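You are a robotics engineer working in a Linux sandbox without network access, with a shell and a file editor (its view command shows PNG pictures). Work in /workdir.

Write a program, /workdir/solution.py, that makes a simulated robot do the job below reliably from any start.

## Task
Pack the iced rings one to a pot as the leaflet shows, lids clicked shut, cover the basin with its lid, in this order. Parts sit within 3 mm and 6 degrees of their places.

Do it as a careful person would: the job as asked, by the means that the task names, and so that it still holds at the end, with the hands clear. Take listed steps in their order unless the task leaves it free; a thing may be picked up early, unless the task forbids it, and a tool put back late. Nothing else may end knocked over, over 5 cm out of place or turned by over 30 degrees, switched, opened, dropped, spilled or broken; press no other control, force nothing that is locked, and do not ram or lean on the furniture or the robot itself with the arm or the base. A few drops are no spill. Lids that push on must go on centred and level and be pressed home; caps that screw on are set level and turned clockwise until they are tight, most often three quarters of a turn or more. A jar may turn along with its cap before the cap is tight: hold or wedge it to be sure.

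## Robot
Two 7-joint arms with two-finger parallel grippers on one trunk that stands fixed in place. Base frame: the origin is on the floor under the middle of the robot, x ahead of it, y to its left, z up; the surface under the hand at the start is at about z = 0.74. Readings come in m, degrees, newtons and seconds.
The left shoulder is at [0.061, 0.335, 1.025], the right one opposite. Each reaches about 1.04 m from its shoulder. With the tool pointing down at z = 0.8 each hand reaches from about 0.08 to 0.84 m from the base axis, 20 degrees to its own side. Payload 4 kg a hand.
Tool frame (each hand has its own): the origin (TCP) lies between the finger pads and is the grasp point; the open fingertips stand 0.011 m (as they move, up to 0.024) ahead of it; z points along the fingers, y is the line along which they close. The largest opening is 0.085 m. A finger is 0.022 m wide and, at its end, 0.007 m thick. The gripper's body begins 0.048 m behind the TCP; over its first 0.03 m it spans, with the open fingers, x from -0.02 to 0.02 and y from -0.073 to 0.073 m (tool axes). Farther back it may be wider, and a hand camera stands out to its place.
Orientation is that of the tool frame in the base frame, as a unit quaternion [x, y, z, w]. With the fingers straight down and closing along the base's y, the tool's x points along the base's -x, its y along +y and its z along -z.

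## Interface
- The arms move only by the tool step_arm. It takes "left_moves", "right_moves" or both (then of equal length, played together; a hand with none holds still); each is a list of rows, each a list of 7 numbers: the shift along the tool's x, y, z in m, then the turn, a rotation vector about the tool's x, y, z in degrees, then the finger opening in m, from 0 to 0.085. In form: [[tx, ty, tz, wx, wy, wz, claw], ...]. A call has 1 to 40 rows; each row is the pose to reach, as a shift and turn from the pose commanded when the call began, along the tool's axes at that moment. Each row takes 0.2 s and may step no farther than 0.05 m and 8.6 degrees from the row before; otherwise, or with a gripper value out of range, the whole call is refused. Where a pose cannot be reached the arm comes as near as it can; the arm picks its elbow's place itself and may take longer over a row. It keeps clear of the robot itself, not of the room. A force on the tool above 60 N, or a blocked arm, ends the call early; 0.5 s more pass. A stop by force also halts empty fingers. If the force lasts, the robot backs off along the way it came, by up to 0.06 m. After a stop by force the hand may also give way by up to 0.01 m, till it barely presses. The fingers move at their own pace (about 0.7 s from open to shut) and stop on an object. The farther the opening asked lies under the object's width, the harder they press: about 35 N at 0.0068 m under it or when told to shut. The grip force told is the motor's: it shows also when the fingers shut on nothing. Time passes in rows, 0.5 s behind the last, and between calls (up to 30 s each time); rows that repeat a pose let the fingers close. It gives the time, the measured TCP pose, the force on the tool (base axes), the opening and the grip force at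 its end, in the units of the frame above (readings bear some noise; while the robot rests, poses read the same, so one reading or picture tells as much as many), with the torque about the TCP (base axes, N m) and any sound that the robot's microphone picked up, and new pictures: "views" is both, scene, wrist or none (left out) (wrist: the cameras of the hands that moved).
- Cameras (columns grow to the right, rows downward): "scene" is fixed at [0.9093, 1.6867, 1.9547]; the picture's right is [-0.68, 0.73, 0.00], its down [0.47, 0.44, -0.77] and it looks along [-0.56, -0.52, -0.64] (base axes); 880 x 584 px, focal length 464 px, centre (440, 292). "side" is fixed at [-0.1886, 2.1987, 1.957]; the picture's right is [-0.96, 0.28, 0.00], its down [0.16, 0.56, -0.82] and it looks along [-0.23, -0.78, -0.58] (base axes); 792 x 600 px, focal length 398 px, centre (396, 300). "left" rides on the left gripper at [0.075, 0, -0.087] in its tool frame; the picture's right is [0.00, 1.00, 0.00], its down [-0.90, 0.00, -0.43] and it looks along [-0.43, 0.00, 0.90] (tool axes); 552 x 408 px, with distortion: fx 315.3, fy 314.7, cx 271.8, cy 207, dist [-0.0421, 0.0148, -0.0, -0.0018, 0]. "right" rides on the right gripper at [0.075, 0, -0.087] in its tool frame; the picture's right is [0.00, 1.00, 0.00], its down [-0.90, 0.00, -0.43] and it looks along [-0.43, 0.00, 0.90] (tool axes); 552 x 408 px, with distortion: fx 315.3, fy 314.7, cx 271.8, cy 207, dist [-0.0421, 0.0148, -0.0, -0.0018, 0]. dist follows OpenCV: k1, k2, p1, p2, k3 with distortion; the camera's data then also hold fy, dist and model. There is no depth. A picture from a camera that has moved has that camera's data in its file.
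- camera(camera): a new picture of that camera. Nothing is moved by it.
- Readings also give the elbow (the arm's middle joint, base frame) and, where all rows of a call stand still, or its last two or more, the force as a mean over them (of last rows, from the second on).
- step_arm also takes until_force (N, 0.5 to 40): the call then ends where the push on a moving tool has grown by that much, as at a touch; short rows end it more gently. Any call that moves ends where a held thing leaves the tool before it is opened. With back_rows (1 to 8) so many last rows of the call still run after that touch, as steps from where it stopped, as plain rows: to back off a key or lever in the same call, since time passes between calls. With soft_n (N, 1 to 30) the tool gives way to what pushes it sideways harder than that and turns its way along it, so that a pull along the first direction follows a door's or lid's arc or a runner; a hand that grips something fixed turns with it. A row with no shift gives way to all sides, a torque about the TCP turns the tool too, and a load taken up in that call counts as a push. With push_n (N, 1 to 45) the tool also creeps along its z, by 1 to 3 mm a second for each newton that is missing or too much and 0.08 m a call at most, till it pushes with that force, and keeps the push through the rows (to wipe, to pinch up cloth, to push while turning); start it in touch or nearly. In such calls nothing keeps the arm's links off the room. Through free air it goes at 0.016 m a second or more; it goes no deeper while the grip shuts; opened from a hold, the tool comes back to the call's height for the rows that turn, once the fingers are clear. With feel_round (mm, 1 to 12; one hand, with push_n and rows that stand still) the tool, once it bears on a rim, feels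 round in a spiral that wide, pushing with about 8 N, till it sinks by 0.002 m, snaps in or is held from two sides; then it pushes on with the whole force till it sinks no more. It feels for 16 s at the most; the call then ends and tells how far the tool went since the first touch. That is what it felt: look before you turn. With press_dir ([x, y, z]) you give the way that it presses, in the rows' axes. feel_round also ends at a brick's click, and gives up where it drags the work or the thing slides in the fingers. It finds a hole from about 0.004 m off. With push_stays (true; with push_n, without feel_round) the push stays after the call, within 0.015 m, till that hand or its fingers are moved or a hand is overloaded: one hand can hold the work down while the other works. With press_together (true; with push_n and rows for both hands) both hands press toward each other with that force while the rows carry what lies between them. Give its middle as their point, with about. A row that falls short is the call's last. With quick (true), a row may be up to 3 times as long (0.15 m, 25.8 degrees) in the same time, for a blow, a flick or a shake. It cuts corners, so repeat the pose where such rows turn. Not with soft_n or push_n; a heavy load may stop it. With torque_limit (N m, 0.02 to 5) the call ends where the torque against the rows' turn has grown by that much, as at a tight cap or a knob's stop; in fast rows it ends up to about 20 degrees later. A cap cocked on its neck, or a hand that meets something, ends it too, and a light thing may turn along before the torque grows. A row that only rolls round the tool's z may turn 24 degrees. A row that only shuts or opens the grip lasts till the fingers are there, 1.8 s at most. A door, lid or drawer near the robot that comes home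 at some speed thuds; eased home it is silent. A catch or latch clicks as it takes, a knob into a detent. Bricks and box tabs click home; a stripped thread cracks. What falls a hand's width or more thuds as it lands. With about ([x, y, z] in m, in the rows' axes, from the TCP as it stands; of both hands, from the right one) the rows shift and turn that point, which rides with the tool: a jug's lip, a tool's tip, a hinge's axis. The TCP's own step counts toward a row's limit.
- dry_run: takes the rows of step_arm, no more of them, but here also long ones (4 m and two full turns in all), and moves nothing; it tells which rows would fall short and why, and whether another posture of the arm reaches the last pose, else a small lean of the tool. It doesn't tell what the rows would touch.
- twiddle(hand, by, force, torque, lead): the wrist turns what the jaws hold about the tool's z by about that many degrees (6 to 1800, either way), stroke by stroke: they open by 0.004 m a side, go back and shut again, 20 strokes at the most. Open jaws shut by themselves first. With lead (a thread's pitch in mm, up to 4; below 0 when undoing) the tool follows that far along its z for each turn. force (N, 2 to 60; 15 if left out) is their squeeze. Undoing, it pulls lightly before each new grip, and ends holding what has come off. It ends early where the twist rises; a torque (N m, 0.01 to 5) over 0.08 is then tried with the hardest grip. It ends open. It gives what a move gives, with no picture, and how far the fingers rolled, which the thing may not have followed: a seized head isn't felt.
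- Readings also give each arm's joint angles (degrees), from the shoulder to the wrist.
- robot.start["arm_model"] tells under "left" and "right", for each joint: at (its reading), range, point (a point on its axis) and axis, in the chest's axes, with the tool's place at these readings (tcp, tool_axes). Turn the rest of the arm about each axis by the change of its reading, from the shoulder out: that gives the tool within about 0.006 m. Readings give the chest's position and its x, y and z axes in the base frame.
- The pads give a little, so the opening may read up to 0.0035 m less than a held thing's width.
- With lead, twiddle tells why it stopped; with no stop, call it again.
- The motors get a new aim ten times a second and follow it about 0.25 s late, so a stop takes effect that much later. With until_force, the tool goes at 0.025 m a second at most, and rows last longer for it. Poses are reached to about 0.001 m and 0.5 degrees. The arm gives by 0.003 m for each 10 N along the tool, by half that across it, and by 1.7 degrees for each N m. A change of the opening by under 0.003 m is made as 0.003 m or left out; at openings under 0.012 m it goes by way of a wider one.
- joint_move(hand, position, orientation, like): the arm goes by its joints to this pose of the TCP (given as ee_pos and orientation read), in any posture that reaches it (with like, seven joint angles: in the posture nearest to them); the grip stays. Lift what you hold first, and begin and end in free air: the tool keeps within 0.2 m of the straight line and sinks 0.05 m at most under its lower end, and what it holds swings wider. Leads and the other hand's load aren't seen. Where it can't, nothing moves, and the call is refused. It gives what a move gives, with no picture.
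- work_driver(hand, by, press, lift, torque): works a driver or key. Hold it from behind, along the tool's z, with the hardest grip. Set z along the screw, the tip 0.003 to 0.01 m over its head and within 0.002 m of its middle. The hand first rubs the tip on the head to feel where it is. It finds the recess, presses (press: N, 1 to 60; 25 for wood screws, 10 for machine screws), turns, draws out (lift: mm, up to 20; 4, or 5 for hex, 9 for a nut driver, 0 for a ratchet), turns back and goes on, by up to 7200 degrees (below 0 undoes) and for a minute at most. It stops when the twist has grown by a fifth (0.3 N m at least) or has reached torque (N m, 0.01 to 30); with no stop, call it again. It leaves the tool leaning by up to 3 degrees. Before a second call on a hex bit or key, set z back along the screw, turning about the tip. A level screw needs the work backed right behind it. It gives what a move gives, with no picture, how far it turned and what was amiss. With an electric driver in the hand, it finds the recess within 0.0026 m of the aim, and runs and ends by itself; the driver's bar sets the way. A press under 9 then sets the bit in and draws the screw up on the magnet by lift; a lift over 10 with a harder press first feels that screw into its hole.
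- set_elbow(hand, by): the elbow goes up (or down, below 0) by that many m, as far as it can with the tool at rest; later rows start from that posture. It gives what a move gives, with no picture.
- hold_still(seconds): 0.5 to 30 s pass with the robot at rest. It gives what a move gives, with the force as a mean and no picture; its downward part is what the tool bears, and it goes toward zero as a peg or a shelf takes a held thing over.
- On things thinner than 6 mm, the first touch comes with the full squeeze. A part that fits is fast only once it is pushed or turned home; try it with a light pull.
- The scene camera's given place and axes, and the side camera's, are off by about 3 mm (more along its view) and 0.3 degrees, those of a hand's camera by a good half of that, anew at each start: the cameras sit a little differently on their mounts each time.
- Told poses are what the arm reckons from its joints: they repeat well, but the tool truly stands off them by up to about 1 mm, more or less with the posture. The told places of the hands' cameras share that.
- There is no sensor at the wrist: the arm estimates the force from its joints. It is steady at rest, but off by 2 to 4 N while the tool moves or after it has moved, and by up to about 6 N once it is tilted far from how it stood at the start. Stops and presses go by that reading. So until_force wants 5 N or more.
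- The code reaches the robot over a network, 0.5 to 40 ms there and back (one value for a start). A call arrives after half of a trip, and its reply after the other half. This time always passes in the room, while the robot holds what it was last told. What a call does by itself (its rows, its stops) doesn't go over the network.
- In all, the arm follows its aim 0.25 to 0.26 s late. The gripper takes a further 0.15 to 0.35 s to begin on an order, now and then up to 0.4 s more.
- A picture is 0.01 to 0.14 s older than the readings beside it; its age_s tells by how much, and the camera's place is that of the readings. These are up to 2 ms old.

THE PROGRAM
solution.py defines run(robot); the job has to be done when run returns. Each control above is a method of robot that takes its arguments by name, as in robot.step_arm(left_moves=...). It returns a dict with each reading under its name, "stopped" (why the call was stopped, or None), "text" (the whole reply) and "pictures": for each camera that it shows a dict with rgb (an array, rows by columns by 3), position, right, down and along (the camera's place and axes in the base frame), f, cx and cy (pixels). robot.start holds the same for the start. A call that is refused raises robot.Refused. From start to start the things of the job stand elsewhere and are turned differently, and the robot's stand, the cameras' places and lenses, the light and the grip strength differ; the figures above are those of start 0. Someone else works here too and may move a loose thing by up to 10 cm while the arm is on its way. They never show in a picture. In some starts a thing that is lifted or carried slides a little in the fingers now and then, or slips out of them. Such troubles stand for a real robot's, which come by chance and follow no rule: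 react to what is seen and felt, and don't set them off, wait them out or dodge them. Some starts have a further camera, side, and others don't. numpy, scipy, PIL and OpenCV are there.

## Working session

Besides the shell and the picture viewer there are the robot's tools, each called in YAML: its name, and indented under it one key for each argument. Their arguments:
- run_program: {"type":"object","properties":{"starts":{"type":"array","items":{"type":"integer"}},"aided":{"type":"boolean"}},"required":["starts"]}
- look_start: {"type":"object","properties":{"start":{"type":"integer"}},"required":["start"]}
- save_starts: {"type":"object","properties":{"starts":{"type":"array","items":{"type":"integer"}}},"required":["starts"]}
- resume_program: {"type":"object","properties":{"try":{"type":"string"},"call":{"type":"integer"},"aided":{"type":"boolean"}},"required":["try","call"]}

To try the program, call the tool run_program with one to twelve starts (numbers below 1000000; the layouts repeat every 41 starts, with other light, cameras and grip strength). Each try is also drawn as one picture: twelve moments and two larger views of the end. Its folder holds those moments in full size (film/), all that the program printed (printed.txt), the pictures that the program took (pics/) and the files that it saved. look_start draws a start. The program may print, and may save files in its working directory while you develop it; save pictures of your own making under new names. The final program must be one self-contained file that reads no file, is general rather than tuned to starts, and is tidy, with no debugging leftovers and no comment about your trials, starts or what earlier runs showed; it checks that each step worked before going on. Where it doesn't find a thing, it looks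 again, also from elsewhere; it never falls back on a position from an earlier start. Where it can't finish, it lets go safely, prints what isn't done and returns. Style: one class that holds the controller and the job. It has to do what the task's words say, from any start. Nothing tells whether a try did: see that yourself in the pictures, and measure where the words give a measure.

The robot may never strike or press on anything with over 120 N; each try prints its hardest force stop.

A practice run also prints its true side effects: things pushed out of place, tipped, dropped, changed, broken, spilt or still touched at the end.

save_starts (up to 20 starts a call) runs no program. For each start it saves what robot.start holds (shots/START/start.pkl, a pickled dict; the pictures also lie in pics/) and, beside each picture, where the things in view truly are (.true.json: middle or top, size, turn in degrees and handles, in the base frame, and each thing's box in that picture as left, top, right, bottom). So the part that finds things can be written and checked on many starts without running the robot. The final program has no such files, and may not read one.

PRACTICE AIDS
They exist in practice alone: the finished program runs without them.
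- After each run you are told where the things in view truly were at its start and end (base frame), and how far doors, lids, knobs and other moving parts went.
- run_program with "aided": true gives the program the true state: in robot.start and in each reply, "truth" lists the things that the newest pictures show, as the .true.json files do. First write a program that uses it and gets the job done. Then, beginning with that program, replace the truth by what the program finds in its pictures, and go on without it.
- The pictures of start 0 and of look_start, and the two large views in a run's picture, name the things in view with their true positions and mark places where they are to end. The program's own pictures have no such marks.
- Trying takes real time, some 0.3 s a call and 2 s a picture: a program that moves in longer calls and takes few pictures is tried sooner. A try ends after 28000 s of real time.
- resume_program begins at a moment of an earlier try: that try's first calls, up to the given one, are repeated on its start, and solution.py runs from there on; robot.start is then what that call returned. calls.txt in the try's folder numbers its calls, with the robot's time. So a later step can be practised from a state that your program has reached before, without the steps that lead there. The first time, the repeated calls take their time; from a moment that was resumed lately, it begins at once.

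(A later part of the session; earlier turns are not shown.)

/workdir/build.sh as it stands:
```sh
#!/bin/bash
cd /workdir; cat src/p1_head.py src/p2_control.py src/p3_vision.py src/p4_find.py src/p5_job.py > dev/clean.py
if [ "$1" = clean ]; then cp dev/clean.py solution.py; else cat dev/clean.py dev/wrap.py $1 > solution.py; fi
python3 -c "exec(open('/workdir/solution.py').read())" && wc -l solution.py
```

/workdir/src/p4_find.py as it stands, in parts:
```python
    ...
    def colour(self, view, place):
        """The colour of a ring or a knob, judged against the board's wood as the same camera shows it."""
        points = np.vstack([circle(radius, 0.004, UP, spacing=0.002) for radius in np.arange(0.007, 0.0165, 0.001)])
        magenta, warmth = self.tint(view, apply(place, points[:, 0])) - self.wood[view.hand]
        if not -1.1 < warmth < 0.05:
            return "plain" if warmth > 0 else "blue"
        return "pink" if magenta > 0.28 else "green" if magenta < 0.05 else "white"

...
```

```bash
cd /workdir; sed -n 1,280p src/p5_job.py
```

```text
    # ------------------------------------------------------------------ taking and setting down

    def seize(self, hand, thing, place, grip, tolerance=0.004, shortfall=0.002):
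        """From above the thing: goes down round it, grips it and checks the grip."""
        kind = thing.kind
        self.lower(hand, place @ grip, axis=place[:3, 2])
        if self.short_of(hand, place @ grip) > shortfall:
            raise RuntimeError(f"something is in the way at the {kind.name}")
        self.move(hand, opening=kind.squeeze)
        if self.state[hand + "_finger_force"] < 2 or abs(self.state[hand + "_width"] - kind.width) > tolerance:
            raise RuntimeError(f"the {kind.name} is not properly in the fingers")
        held = inv(self.tool(hand)) @ place
        held[1, 3] = 0
        self.forget([thing])
        self.load = SimpleNamespace(thing=thing, hand=hand, held=held, source=self.tool(hand))

    def take(self, plan, free):
        """From above the thing: looks at it closely and grips it."""
        hand, thing, kind = plan.hand, plan.thing, plan.thing.kind
        turn = inv(thing.place) @ nudged(plan.place, thing.place[:3, 3] - plan.place[:3, 3])
        hover = nudged(thing.place @ turn @ plan.grip, (kind.solids[-1].top + kind.depth + 0.012) * UP)
        view = self.lower(hand, hover, look=True)
        seen = self.fit(view, kind.model, thing.place, free)
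        if self.short_of(hand, hover) > 0.003 or not seen.good or apart(seen.place, thing.place) > 0.006:
            raise RuntimeError(f"the {kind.name} is not where it was")
        self.seize(hand, thing, seen.place @ turn, plan.grip)
        self.taken.append(thing)

    def fetch(self, kind, goal, hand, icing=None):
        """Picks up a pot, a lid or a ring of that icing, in a grip that suits the goal."""
        for _ in range(4):
            things = self.gather(kind, icing, 1)
            if not things:
                raise RuntimeError(f"no {icing or 'loose'} {kind.name} is to be seen")
            plan = self.plan(things, goal, hand)
            self.last_seen = plan.place
            before = [thing.place for thing in self.loose(kind)]
            view = self.travel(plan.hand, plan.place @ plan.grip, opening=kind.gap, look=True)
            found = self.notice(view, kind, plan.place, 0.1)
            if not any(thing is plan.thing for thing in found):
                raise RuntimeError(f"the {kind.name} is not where it was")
            if all(min(apart(thing.place, old) for old in before) < 0.004 for thing in found):
                break
        self.take(plan, "xy")

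    def holding_at(self, goal):
        """The hand's pose that has the load at the goal."""
        load = self.load
        _, place = self.best_turn(load.hand, load.thing, goal, inv(load.held))
        if place is None:
            raise RuntimeError(f"the place of the {load.thing.kind.name} is out of reach")
        return place @ inv(load.held)

    def well_pose(self, well, height):
        """The pose at that height over a well's floor, in the middle of the well or of its pot."""
        pot = self.packed(POT, well)
        place = self.board.place @ pose((*well, height - WELL_DEPTH))
        return nudged(place, [*(pot.place - place)[:2, 3], 0]) if pot else place

    def see_pot(self, view, well):
        pot = self.packed(POT, well)
        seen = self.fit(self.unobstructed(view, pot), POT.model, pot.place, "xy", reach=5)
        if seen.good and apart(seen.place, pot.place) < 0.004:
            pot.place = seen.place

    def line_up(self, well, height, lift, model):
        """Brings the load to hover over a well; returns the hand's pose that has it at that height in the well."""
        load, hand = self.load, self.load.hand
        for _ in range(4):
            tool = self.holding_at(self.well_pose(well, height))
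            view = self.travel(hand, nudged(tool, pose(yaw=yaw_of(tool))[:3, 0] * -0.07), look=True)
            if not self.still_there(view, self.board):
                self.find_again(self.board, hand)
                continue
            if self.packed(POT, well):
                self.see_pot(view, well)
            goal = self.well_pose(well, height)
            hover = nudged(tool, goal[:3, 3] - (tool @ load.held)[:3, 3] + lift * UP)
            self.travel(hand, hover)
            view = self.lower(hand, hover, look=True)
            seen = self.fit(view, model, view.tool @ load.held, "xy", reach=14)
            if seen.good:
                load.held = inv(view.tool) @ seen.place
            if self.short_of(hand, hover) < 0.003 and self.still_there(view, self.board):
                return nudged(tool, goal[:3, 3] - (tool @ load.held)[:3, 3])
        raise RuntimeError(f"the {load.thing.kind.name} cannot be lined up with its place")

    def release(self):
        """Opens the fingers, takes them up and returns the view from there."""
        load, self.load = self.load, None
        self.move(load.hand, self.tool(load.hand), opening=load.thing.kind.gap)
        return self.rise(load.hand, 0.045, look=True)

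    def put_back(self):
        if self.load:
            hand, source = self.load.hand, self.load.source
            self.travel(hand, source)
            self.lower(hand, source)
            self.release()

    def retrieve(self, kind, stray, spot):
        """Grips a thing however it leans, rights it and sets it down at the spot."""
        hand, axis = self.home(kind)[1], stray[:3, 2]
        place = pose(stray[:3, 3] + kind.waist * (UP - axis))
        bearing = self.bearing(hand, place[:3, 3])
        leaning = SimpleNamespace(**vars(kind))
        leaning.depth = min(kind.waist + 0.011, kind.height - 0.0025)
        leaning.turns = [yaw for yaw in ROUND if abs(axis @ pose(yaw=yaw)[:3, 1]) < 0.18 + 0.03 * self.setbacks]
        halfway = 28 + lean_of(axis, max(leaning.turns, key=lambda yaw: np.cos(np.radians(yaw - bearing)))) / 2
        leaning.pitches = sorted(range(0, 61, 10), key=lambda pitch: abs(pitch - halfway))
        plan = self.plan([SimpleNamespace(kind=leaning, place=place)], None, hand)
        self.travel(plan.hand, plan.place @ plan.grip, opening=kind.gap)
        self.seize(plan.hand, self.add(kind, spot), plan.place, plan.grip, tolerance=0.008, shortfall=0.006)
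        self.rise(plan.hand, 0.03)
        pitch = lean_of(plan.grip[:3, 2], 0) - lean_of(axis, yaw_of(plan.place))
        self.load.held = inv(self.grip(leaning, np.clip(pitch, 5, 50), 0))
        self.load.source = self.holding_at(spot)
        self.put_back()

    def round_up(self, kind, icing):
        """After a setback: counts the things still to be packed, and brings one that has strayed back to its kind."""
        home, hand = self.home(kind)
        count = ICING.count(icing) if icing else len(WELLS)
        count -= sum(thing.kind is kind and thing.icing == icing and thing.well is not None for thing in self.things)
        self.gather(kind, icing, count)
        self.forget([thing for thing in self.loose(kind)
                     if (np.abs((inv(home.place) @ thing.place)[:2, 3]) > home.kind.solids[0].half - 0.015).any()
                     or (self.setbacks > 1 and apart(thing.place, self.last_seen) < 0.02)])
        spots = [thing.place for thing in self.taken if thing.kind is kind]
        if spots and sum(thing.icing == icing for thing in self.loose(kind)) < count:
            stray = self.trace(hand, home.place @ pose((kind.kept, 0, 0)), kind)
            if stray:
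                self.retrieve(kind, stray.place, max(reversed(spots), key=lambda spot: min(
                    [0.08] + [apart(spot, thing.place) for thing in self.loose(kind)])))
                self.forget(self.loose(kind))
        self.park()

    def recover(self):
        """Frees the hand and takes it up; only the sign, which cannot stand by itself, stays in the fingers."""
        at_limit = "out of reach" in self.state["text"]
        self.forget(self.loose(POT) + self.loose(LID) + self.loose(RING))
        if self.busy and not self.load:
            self.move(self.busy, self.tool(self.busy), opening=min(OPEN, self.state[self.busy + "_width"] + 0.01))
        if self.load and self.load.thing.kind is not SIGN:
            self.put_back()
        if self.busy:
            self.travel(self.busy, nudged(self.aim[self.busy], 0.03 * UP))
        if self.busy and at_limit:
            self.unfold(self.busy, POSTURE[self.busy])

    # ------------------------------------------------------------------ the job

    def get_ready(self):
        self.things = []
        self.board = self.tray = self.basin = self.cover = None
        self.board = self.add(BOARD, self.find(BOARD, "right", (0.64, -0.12), radius=0.35))

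    def survey(self):
        self.things = [self.board]
        board = self.board.place
        self.basin = self.add(BASIN, self.find(BASIN, "left", apply(board, (-0.1, 0.33, 0))))
        self.cover = self.add(COVER, self.find(COVER, "left", apply(board, (-0.16, 0.05, 0))))
        self.tray = self.add(TRAY, self.find(TRAY, "right", apply(board, (-0.1, -0.26, 0))))
        self.add(SIGN, self.sign_home())
        self.rightmost = min(self.rightmost, self.tray.place[1, 3] - 0.2)

    def inspect(self, well):
        """A view from right above a well, where a pot's glossy floor mirrors no lamp, or from in front of the slot."""
        def look():
            if well == SLOT:
                return self.overlook("right", self.sign_goal()[:3, 3], 0.2, yaw_of(self.board.place), 45)
            middle = self.well_pose(well, 0)[:3, 3]
            return self.travel("right", pose(middle, self.bearing("right", middle), 40), opening=OPEN, look=True)

        view = look()
        if self.still_there(view, self.board):
            return view
        self.find_again(self.board, "right")
        return look()

    def seated(self, view, kind, well):
        """The pose of the pot, ring or lid in its place at the well, if the view shows it there."""
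        model, height, play = {"pot": (EMPTY_POT, POT.height, 0.003), "lid": (LID_ON_POT, LID_TOP, 0.002),
                               "ring": (RING_IN_POT, POT_FLOOR + RING.height, 0.006)}[kind.name]
        if kind is not POT:
            self.see_pot(view, well)
        if kind is RING:  # The pot's floor may glare as white as icing, so its edge is left out.
            edge = apply(self.well_pose(well, POT_FLOOR), circle(0.0225, 0, UP)[:, 0])
            view = self.hiding(view, np.stack([edge, np.roll(edge, 1, axis=0)], axis=1), margin=1)
        goal = self.well_pose(well, height)
        seen = self.fit(view, model, goal, "xy")
        if seen.good and seen.shown > 0.5 and apart(seen.place, goal) < play:
            return seen.place
        return goal if kind is LID and self.clicks else None

    def bring(self, kind, well, carry, icing=None):
        """Has a thing carried to the well unless it is there already; returns its pose as seen there."""
        place = self.seated(self.inspect(well), kind, well) if self.setbacks else None
        if place is None:
            if self.setbacks:
                self.round_up(kind, icing)
            carry()
            self.last_seen = self.well_pose(well, 0)
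            place = self.seated(self.release(), kind, well)
        if place is None:
            raise RuntimeError(f"the {kind.name} does not sit in its place")
        return place

    def set_pot(self, well):
        def carry():
            self.fetch(POT, self.well_pose(well, POT.height), "right")
            for _ in range(3):
                tool = self.line_up(well, POT.height, WELL_DEPTH + 0.008, EMPTY_POT)
                self.lower(self.busy, nudged(tool, -0.001 * UP), stride=0.003)
                if self.short_of(self.busy, tool) < 0.006:
                    return
            raise RuntimeError("the pot does not go into its well")

        self.add(POT, self.bring(POT, well, carry), well=well)

    def drag(self, hand, ring, goal):
        """Draws a ring along to the goal, with the shut fingertips in its hole; returns the view afterwards."""
        start = self.aim[hand]
        tool = self.touching(start, ring[:3, 3] + 0.006 * UP)
        way = (goal - ring)[:2, 3] * (1 + HOLE_PLAY / apart(goal, ring))
        self.move(hand, nudged(tool, 0.015 * UP), opening=0, stride=0.02, settle=5)
        self.lower(hand, tool, force=6, stride=0.002)
        self.move(hand, nudged(self.aim[hand], [*way, 0]), stride=0.001)
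        self.rise(hand, 0.015)
        return self.move(hand, start, opening=RING.gap, stride=0.02, settle=5, look=True)

    def centre_ring(self, well, place):
        """Drags the ring to the middle of its well and its pot, which may slide along; returns the ring's pose."""
        for tolerance in (0.0009, 0.0009, 0.0011, 0.0013, 0.0016, 0.0022):
            pot = self.well_pose(well, 0)
            middle = nudged(pot, (apply(self.board.place, (*well, 0)) - pot[:3, 3]) / 2)
            if apart(place, middle) < tolerance:
                return place
            place = self.seated(self.drag(self.busy, place, middle), RING, well)
            if place is None:
                raise RuntimeError("the ring has left its place")
        raise RuntimeError("the ring stays off the middle")

    def set_ring(self, well, icing):
        def carry():
            over_rim = POT.height + RING.depth + 0.002
            self.fetch(RING, self.well_pose(well, over_rim), "left", icing)
            tool = self.line_up(well, over_rim, 0.008, RING_IN_POT)
            self.lower(self.busy, tool, stride=0.003)

        self.add(RING, self.centre_ring(well, self.bring(RING, well, carry, icing)), well=well, icing=icing)

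    def press(self, hand, lid, force):
        """Presses a lid's middle with the shut fingertips; returns the view afterwards.

        The arm yields outwards under the load, so it aims a little inwards to push straight down.
        """
        start = self.aim[hand]
        tool = self.touching(start, lid[:3, 3])
        down = apply(pose(yaw=self.bearing(hand, lid[:3, 3]), pitch=-14), -UP)
        self.move(hand, nudged(tool, 0.02 * UP), opening=0, stride=0.02, settle=5)
        self.lower(hand, nudged(tool, 0.002 * UP))
        self.move(hand, settle=14, push_n=force, press_dir=(down @ (tool @ FLIP)[:3, :3]).tolist())
        self.move(hand, nudged(self.aim[hand], -0.05 * down), stride=0.02)
        return self.move(hand, start, opening=LID.gap, stride=0.02, settle=5, look=True)

    def turn_over(self, place, well):
        """Takes a lid off its pot and passes it to the left hand, which grips it from the other side and lays it on."""
        plan = self.plan([self.add(LID, place)], None, "right")
        self.travel("right", plan.place @ plan.grip, opening=LID.gap)
        self.seize("right", plan.thing, plan.place, plan.grip)
        load, grip = self.load, self.grip(LID, 36, -90)
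        self.travel("right", PARKED["right"])
        self.move("right", PASSING @ inv(load.held))
        turned = self.tool("right") @ load.held @ pose(-LID.height * UP) @ FLIP
        before = turned @ pose(0.07 * UP) @ grip
        self.move("left", before, opening=LID.gap)
        self.move("left", turned @ grip, stride=0.006)
        self.move("left", opening=LID.squeeze)
        load.hand, load.held = "left", inv(grip)
```

```bash
cd /workdir; sed -n 281,560p src/p5_job.py
```

```text
        self.move("right", opening=LID.gap)
        self.move("left", before, REST["left"])
        load.source = self.line_up(well, LID_TOP, 0.012, LID_IN_HAND)
        self.put_back()

    def set_lid(self, well):
        def carry():
            ring = self.seated(self.inspect(well), RING, well)
            if ring is not None:
                self.centre_ring(well, ring)
            self.park()
            self.fetch(LID, self.well_pose(well, LID_TOP), "right")
            tool = self.line_up(well, LID_TOP, 0.012, LID_IN_HAND)
            self.lower(self.busy, nudged(tool, 0.0005 * UP), stride=0.002)

        self.clicks = self.clicks if self.setbacks else 0
        place = self.bring(LID, well, carry)
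        for force in (16, 24, 32):
            view = self.press(self.busy, place, force)
            place = self.seated(view, LID, well)
            if place is None:
                raise RuntimeError("the lid has left its place")
            if self.clicks:
                self.add(LID, place, well=well)
                return
        if self.fit(view, LID_ON_POT, place, "xy").support < 0.8:  # Upside down, a lid shows no grey rim.
            rim = self.fit(view, LID_ON_POT, nudged(place, 0.01 * UP), "xy").place
            self.turn_over(nudged(rim, -0.005 * UP), well)
        raise RuntimeError("the lid does not click shut")

    def sign_home(self):
        return self.standing(SIGN, self.tray.place @ pose((SIGN.kept, 0, 0)))

    def sign_goal(self):
        return self.board.place @ pose((*SLOT, SIGN.height - WELL_DEPTH))

    def slotted(self):
        """The sign's pose if it stands in its slot, whose play may let it lean."""
        view, stem = self.inspect(SLOT), pose((SIGN.height - WELL_DEPTH / 2) * UP)
        pivot = self.sign_goal() @ inv(stem)
        seen = max((self.fit(view, SIGN_FACE, pivot @ pose(pitch=lean) @ stem, "xyv", reach=5)
                    for lean in (0, -3.5, 3.5, -7, 7)), key=attrgetter("overall"))
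        if seen.good and seen.shown > 0.6 and apart(seen.place @ inv(stem), pivot) < 0.003:
            return seen.place
        return None

    def trace_sign(self):
        stray = self.trace("right", self.sign_home(), FALLEN_SIGN, SIGN_ON_EDGE)
        if not stray:
            raise RuntimeError("the sign is not to be seen")
        if stray.kind is FALLEN_SIGN:
            sign = stray.place @ pose((SIGN.height / 2, 0, 0), pitch=-90)
        else:  # The top edge tells nothing of a lean.
            sign = stray.place @ pose(pitch=-lean_of(stray.place[:3, 2], yaw_of(stray.place)))
        return sign @ pose(yaw=180 * (sign[1, 1] < 0))

    def plan_sign(self, sign, pitches, downs):
        """The best grip on a sign's side edges, so far down from its top, or None if no hand reaches it."""
        kind = SimpleNamespace(**{**vars(SIGN), "pitches": [pitch for pitch in pitches if 0 < pitch < 66], "depth": 0})
        things, lean = [], lean_of(sign[:3, 2], yaw_of(sign))
        for down in downs:
            place = sign @ pose(-down * UP, pitch=-lean)
            place = place if abs(lean) < 30 else pose(place[:3, 3], yaw_of(sign))
            room = place[2, 3] - self.standing(FALLEN_SIGN, place)[2, 3]
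            things.append(SimpleNamespace(kind=kind, place=nudged(place, -np.clip(room, 0.001, 0.007) * UP)))
        try:
            return self.plan(things, None, "right")
        except RuntimeError:
            return None

    def regrip_sign(self, sign):
        """Grips the sign however it lies. Unless that grip suits the slot, lays it on the tray, top towards the robot.

        From there the hand, rolled half round, takes it in the grip that does.
        """
        spot = pose(apply(self.tray.place, (0.06, 0.03, TRAY.floor)))
        lean = lean_of(sign[:3, 2], yaw_of(sign))
        rolled = lean > 80 and apart(sign, spot) < 0.07
        plan = self.plan_sign(sign, lean + np.array(SIGN.pitches) * (-1 if rolled else 1), (0.02, 0.012))
        suits = plan and self.clearance([plan.place @ plan.grip], SIGN.gap, None)[0] > 0
        if not suits:
            plan = self.plan_sign(sign, (25, 35, 15, 45, 5), (0.02, 0.012, 0.03, 0.04, 0.05))
        if plan is None:
            raise RuntimeError("no hand reaches the sign")
        hand, roll = plan.hand, pose(yaw=180 if rolled and suits else 0)
        self.travel(hand, plan.place @ plan.grip @ roll, opening=SIGN.gap)
        self.seize(hand, SimpleNamespace(kind=SIGN), plan.place, plan.grip @ roll, shortfall=0.008)
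        self.load.held = self.load.held @ inv(plan.place) @ sign @ roll
        self.rise(hand, 0.025)
        if not suits:
            angle = lean_of(plan.grip[:3, 2], 0) - lean
            tool = pose(spot[:3, 3] + 0.017 * UP, self.bearing(hand, spot[:3, 3]), np.clip(90 - abs(angle), 5, 35))
            self.load.source = tool @ pose(yaw=180 if angle > 0 else 0)
            self.park()
            self.put_back()
            self.last_seen = spot
            self.park()

    def take_sign(self):
        """Takes the sign from its stand, if it is there."""
        if self.setbacks:
            self.find_again(self.tray, "right")
        stand = self.sign_home()
        view = self.overlook("right", stand[:3, 3], 0.2 + 0.03 * self.setbacks, yaw_of(stand), 45)
        place = self.spot(view, SIGN, stand, 0.03 + 0.03 * self.setbacks)
        self.forget(self.loose(SIGN))
        self.last_seen = stand
        if place is not None:
            seen = self.fit(view, SIGN_FACE, place, "xyvw")
            plan = self.plan([self.add(SIGN, seen.place if seen.good else place)], self.sign_goal(), "right")
            self.travel(plan.hand, plan.place @ plan.grip, opening=SIGN.gap)
            self.take(plan, "xyw")
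            self.rise(plan.hand, 0.025)

    def see_sign(self, view):
        """Notes how the sign sits in the fingers."""
        slides = sorted(itertools.product((-0.004, 0, 0.004), [0], np.arange(-0.018, 0.013, 0.003)), key=norm)
        fits = [self.fit(self.unmasked(view), SIGN_FACE, nudged(view.tool @ self.load.held, slide), "xyzvw", reach=5)
                for slide in slides]
        seen = max(fits, key=lambda seen: round(seen.overall, 1))
        if seen.good:
            self.load.held = inv(view.tool) @ seen.place

    def aim_sign(self):
        """Holds the sign just beyond its slot, where both show; returns the hand's pose that has it in the slot."""
        load = self.load
        beyond = self.sign_goal() @ pose((0.005, 0, WELL_DEPTH + 0.004))
        view = self.lower(load.hand, beyond @ inv(load.held), look=True)
        self.see_sign(view)
        slot = self.fit(self.unobstructed(view), SLOT_ALONE, self.board.place, reach=5)
        if slot.good and slot.shown > 0.5:
            self.shift(self.board, slot.place)
        return self.sign_goal() @ inv(load.held)

    def insert_sign(self):
        hand = self.load.hand
        view = self.travel(hand, nudged(self.holding_at(self.sign_goal()), (-0.06, 0, 0)), look=True)
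        self.see_sign(view)
        if not self.still_there(view, self.board):
            self.find_again(self.board, hand)
        self.travel(hand, self.holding_at(self.sign_goal()))
        for offset in (0, 0, -0.0006, 0.0006, -0.0012, 0.0012):
            tool = nudged(self.aim_sign(), (offset, 0, 0))
            self.rise(hand, max(0, WELL_DEPTH + 0.004 - (self.aim[hand] - tool)[2, 3]))
            self.see_sign(self.lower(hand, nudged(tool, -0.002 * UP), stride=0.002, force=6, look=True))
            foot = apply(self.tool(hand) @ self.load.held, -SIGN.height * UP)
            if foot[2] < self.board.place[2, 3] - WELL_DEPTH / 2:
                self.move(hand, nudged(self.tool(hand), 0.0012 * UP))
                return
            self.rise(hand, 0.008)
        raise RuntimeError("the sign does not go into its slot")

    def set_sign(self):
        if not any(thing.kind is SIGN for thing in self.taken):
            self.take_sign()
        for tolerance in np.linspace(0.002, 0.0045, 8):
            if self.load:
                self.insert_sign()
                self.last_seen = self.sign_goal()
                self.release()
            sign = self.slotted()
            if sign is not None and apart(sign, self.sign_goal()) < tolerance:
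                self.add(SIGN, sign, well=SLOT)
                return
            self.regrip_sign(self.trace_sign() if sign is None else sign)
        raise RuntimeError("the sign does not stand upright in its slot")

    def peer_past(self, view, thing):
        """A view from where, at about the same height, most of a thing's edge shows past the load."""
        view, points = self.unobstructed(view), apply(thing.place, thing.kind.model.points)
        shifts = itertools.product(np.arange(-0.18, 0.01, 0.02), np.arange(-0.16, 0.17, 0.02), [0.02])
        tools = [self.within_reach(view.hand, nudged(view.tool, shift)) for shift in shifts]
        shown = [self.sample(view.free, self.project(view, points - (tool - view.tool)[:3, 3])[None]).sum()
                 for tool in tools]
        return self.travel(view.hand, tools[np.argmax(shown)], stride=0.02, look=True)

    def covered(self):
        """Whether the basin lid's knob shows in the middle of the basin."""
        view = self.overlook("left", self.basin.place[:3, 3], 0.38, pitch=24)
        seat = self.fit(view, BASIN.model, self.basin.place, reach=5)
        knob = self.fit(view, KNOB, nudged(self.basin.place, COVER_SEAT * UP), "xy")
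        return (seat.good and knob.good and apart(knob.place, seat.place) < 0.003
                and self.colour(view, nudged(knob.place, 0.037 * UP)) == "blue")

    def retrieve_cover(self):
        """Unless the basin lid lies flat on the table, finds its knob and lays it back where it was."""
        home = self.cover.place
        if self.spot(self.overlook("left", home[:3, 3], 0.45), COVER, home, 0.15) is not None:
            return
        knob = self.trace("left", home, STRAY_KNOB)
        if not knob:
            raise RuntimeError("the basin lid is not to be seen")
        view = self.overlook("left", knob.place[:3, 3], 0.4)
        fits = [self.fit(view, UNDER_KNOB, knob.place @ pose(yaw=yaw), "w", reach=24) for yaw in range(0, 180, 6)]
        place = max(fits, key=attrgetter("overall")).place @ pose((0, 0, -0.041))
        plan = self.plan([SimpleNamespace(kind=COVER, place=place)], home, "left")
        self.travel(plan.hand, nudged(plan.place @ plan.grip, 0.06 * UP), opening=COVER.gap + 0.01)
        self.seize(plan.hand, self.cover, plan.place, plan.grip, shortfall=0.007)
        self.load.source = self.holding_at(home)
        self.rise(plan.hand, 0.07)
        self.put_back()
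        self.park()

    def lower_cover(self):
        """Lowers the basin lid into its seat, after a look at how it hangs from where it hides the basin."""
        load, hand, seat = self.load, self.load.hand, nudged(self.basin.place, COVER_SEAT * UP)
        for _ in range(3):
            view = self.travel(hand, nudged(self.holding_at(seat), 0.11 * UP), stride=0.02, look=True)
            seen = self.fit(view, COVER.model, view.tool @ load.held, "xyzuvw", reach=14)
            if seen.overall > 0.7 * seen.shown:
                load.held = inv(view.tool) @ seen.place
            tool = self.holding_at(seat)
            self.lower(hand, nudged(tool, 0.008 * UP))
            self.lower(hand, nudged(tool, -0.004 * UP), stride=0.002)
            if abs(self.short_of(hand, tool)) < 0.002:
                return
        raise RuntimeError("the basin lid does not sink into its seat")

    def set_cover(self):
        if self.setbacks:
            self.retrieve_cover()
        self.find_again(self.basin, "left")
        self.find_again(self.cover, "left")
        plan = self.plan([self.cover], self.basin.place, "left")
        hand = plan.hand
        view = self.travel(hand, nudged(plan.place @ plan.grip, 0.12 * UP), opening=COVER.gap, look=True)
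        if not self.still_there(view, self.cover):
            raise RuntimeError("the basin lid is not where it was")
        self.take(plan, "xyw")
        view = self.travel(hand, self.holding_at(self.basin.place), stride=0.02, look=True)
        if not self.still_there(self.peer_past(view, self.basin), self.basin):
            raise RuntimeError("the basin is not where it was")
        self.lower_cover()
        self.last_seen = self.basin.place
        self.release()
        if not self.covered():
            raise RuntimeError("the basin lid does not sit in its seat")

    def persist(self, name, step):
        """Carries a step out, and after a setback tries it again."""
        for self.setbacks in range(9):
            try:
                if self.setbacks:
                    self.recover()
                if not self.load:
                    self.park()
                step()
                return True
            except (RuntimeError, self.robot.Refused) as setback:
                print(f"{name}: {setback}")
        return False

    def work(self):
        steps = [("find the board", self.get_ready)]
        steps += [(f"check the {hand} camera", partial(self.calibrate, hand)) for hand in ("right", "left")]
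        steps += [("find the tray and the basin", self.survey)]
        steps += [(f"set pot {n}", partial(self.set_pot, well)) for n, well in enumerate(WELLS, 1)]
        steps += [(f"fill pot {n + 1}", partial(self.set_ring, WELLS[n], ICING[n])) for n in (3, 4, 5, 0, 1, 2)]
        steps += [(f"shut pot {n}", partial(self.set_lid, well)) for n, well in enumerate(WELLS, 1)]
        steps += [("set the sign up", self.set_sign), ("cover the basin", self.set_cover)]
        while steps and self.persist(*steps[0]):
            steps.pop(0)
        self.persist("clear the hands", lambda: (self.put_back(), self.park()))
        print("Not done: " + ", ".join(name for name, _ in steps) + "." if steps else "The job is done.")


def run(robot):
    Packer(robot).work()
```

```bash
cd /workdir; mkdir -p bak/b33 && cp src/* bak/b33/ && sed -i 's/"pink" if magenta > 0.28 else "green" if magenta < 0.05 else "white"/"pink" if magenta > 0.31 else "green" if magenta < 0.08 else "white"/' src/p4_find.py && grep -n 'magenta >' src/p4_find.py && ./build.sh clean && awk 'length>120' solution.py | wc -l; python3 - <<'E'
import ast,re,collections
src=open('/workdir/solution.py').read()
t=ast.parse(src)
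names=[n.name for n in ast.walk(t) if isinstance(n,ast.FunctionDef)]
for n in t.body:
    if isinstance(n,ast.Assign):
        for x in ast.walk(n.targets[0]):
            if isinstance(x,ast.Name): names.append(x.id)
for n in names:
    if len(re.findall(r'\b'+n+r'\b',src))<2: print('unused',n)
print([l for l in src.splitlines() if 'open(' in l or 'truth' in l or 'print(' in l])
E
```

```text
134:        return "pink" if magenta > 0.31 else "green" if magenta < 0.08 else "white"
1435 solution.py
0
unused __init__
['                print(f"{name}: {setback}")', '        print("Not done: " + ", ".join(name for name, _ in steps) + "." if steps else "The job is done.")']
```

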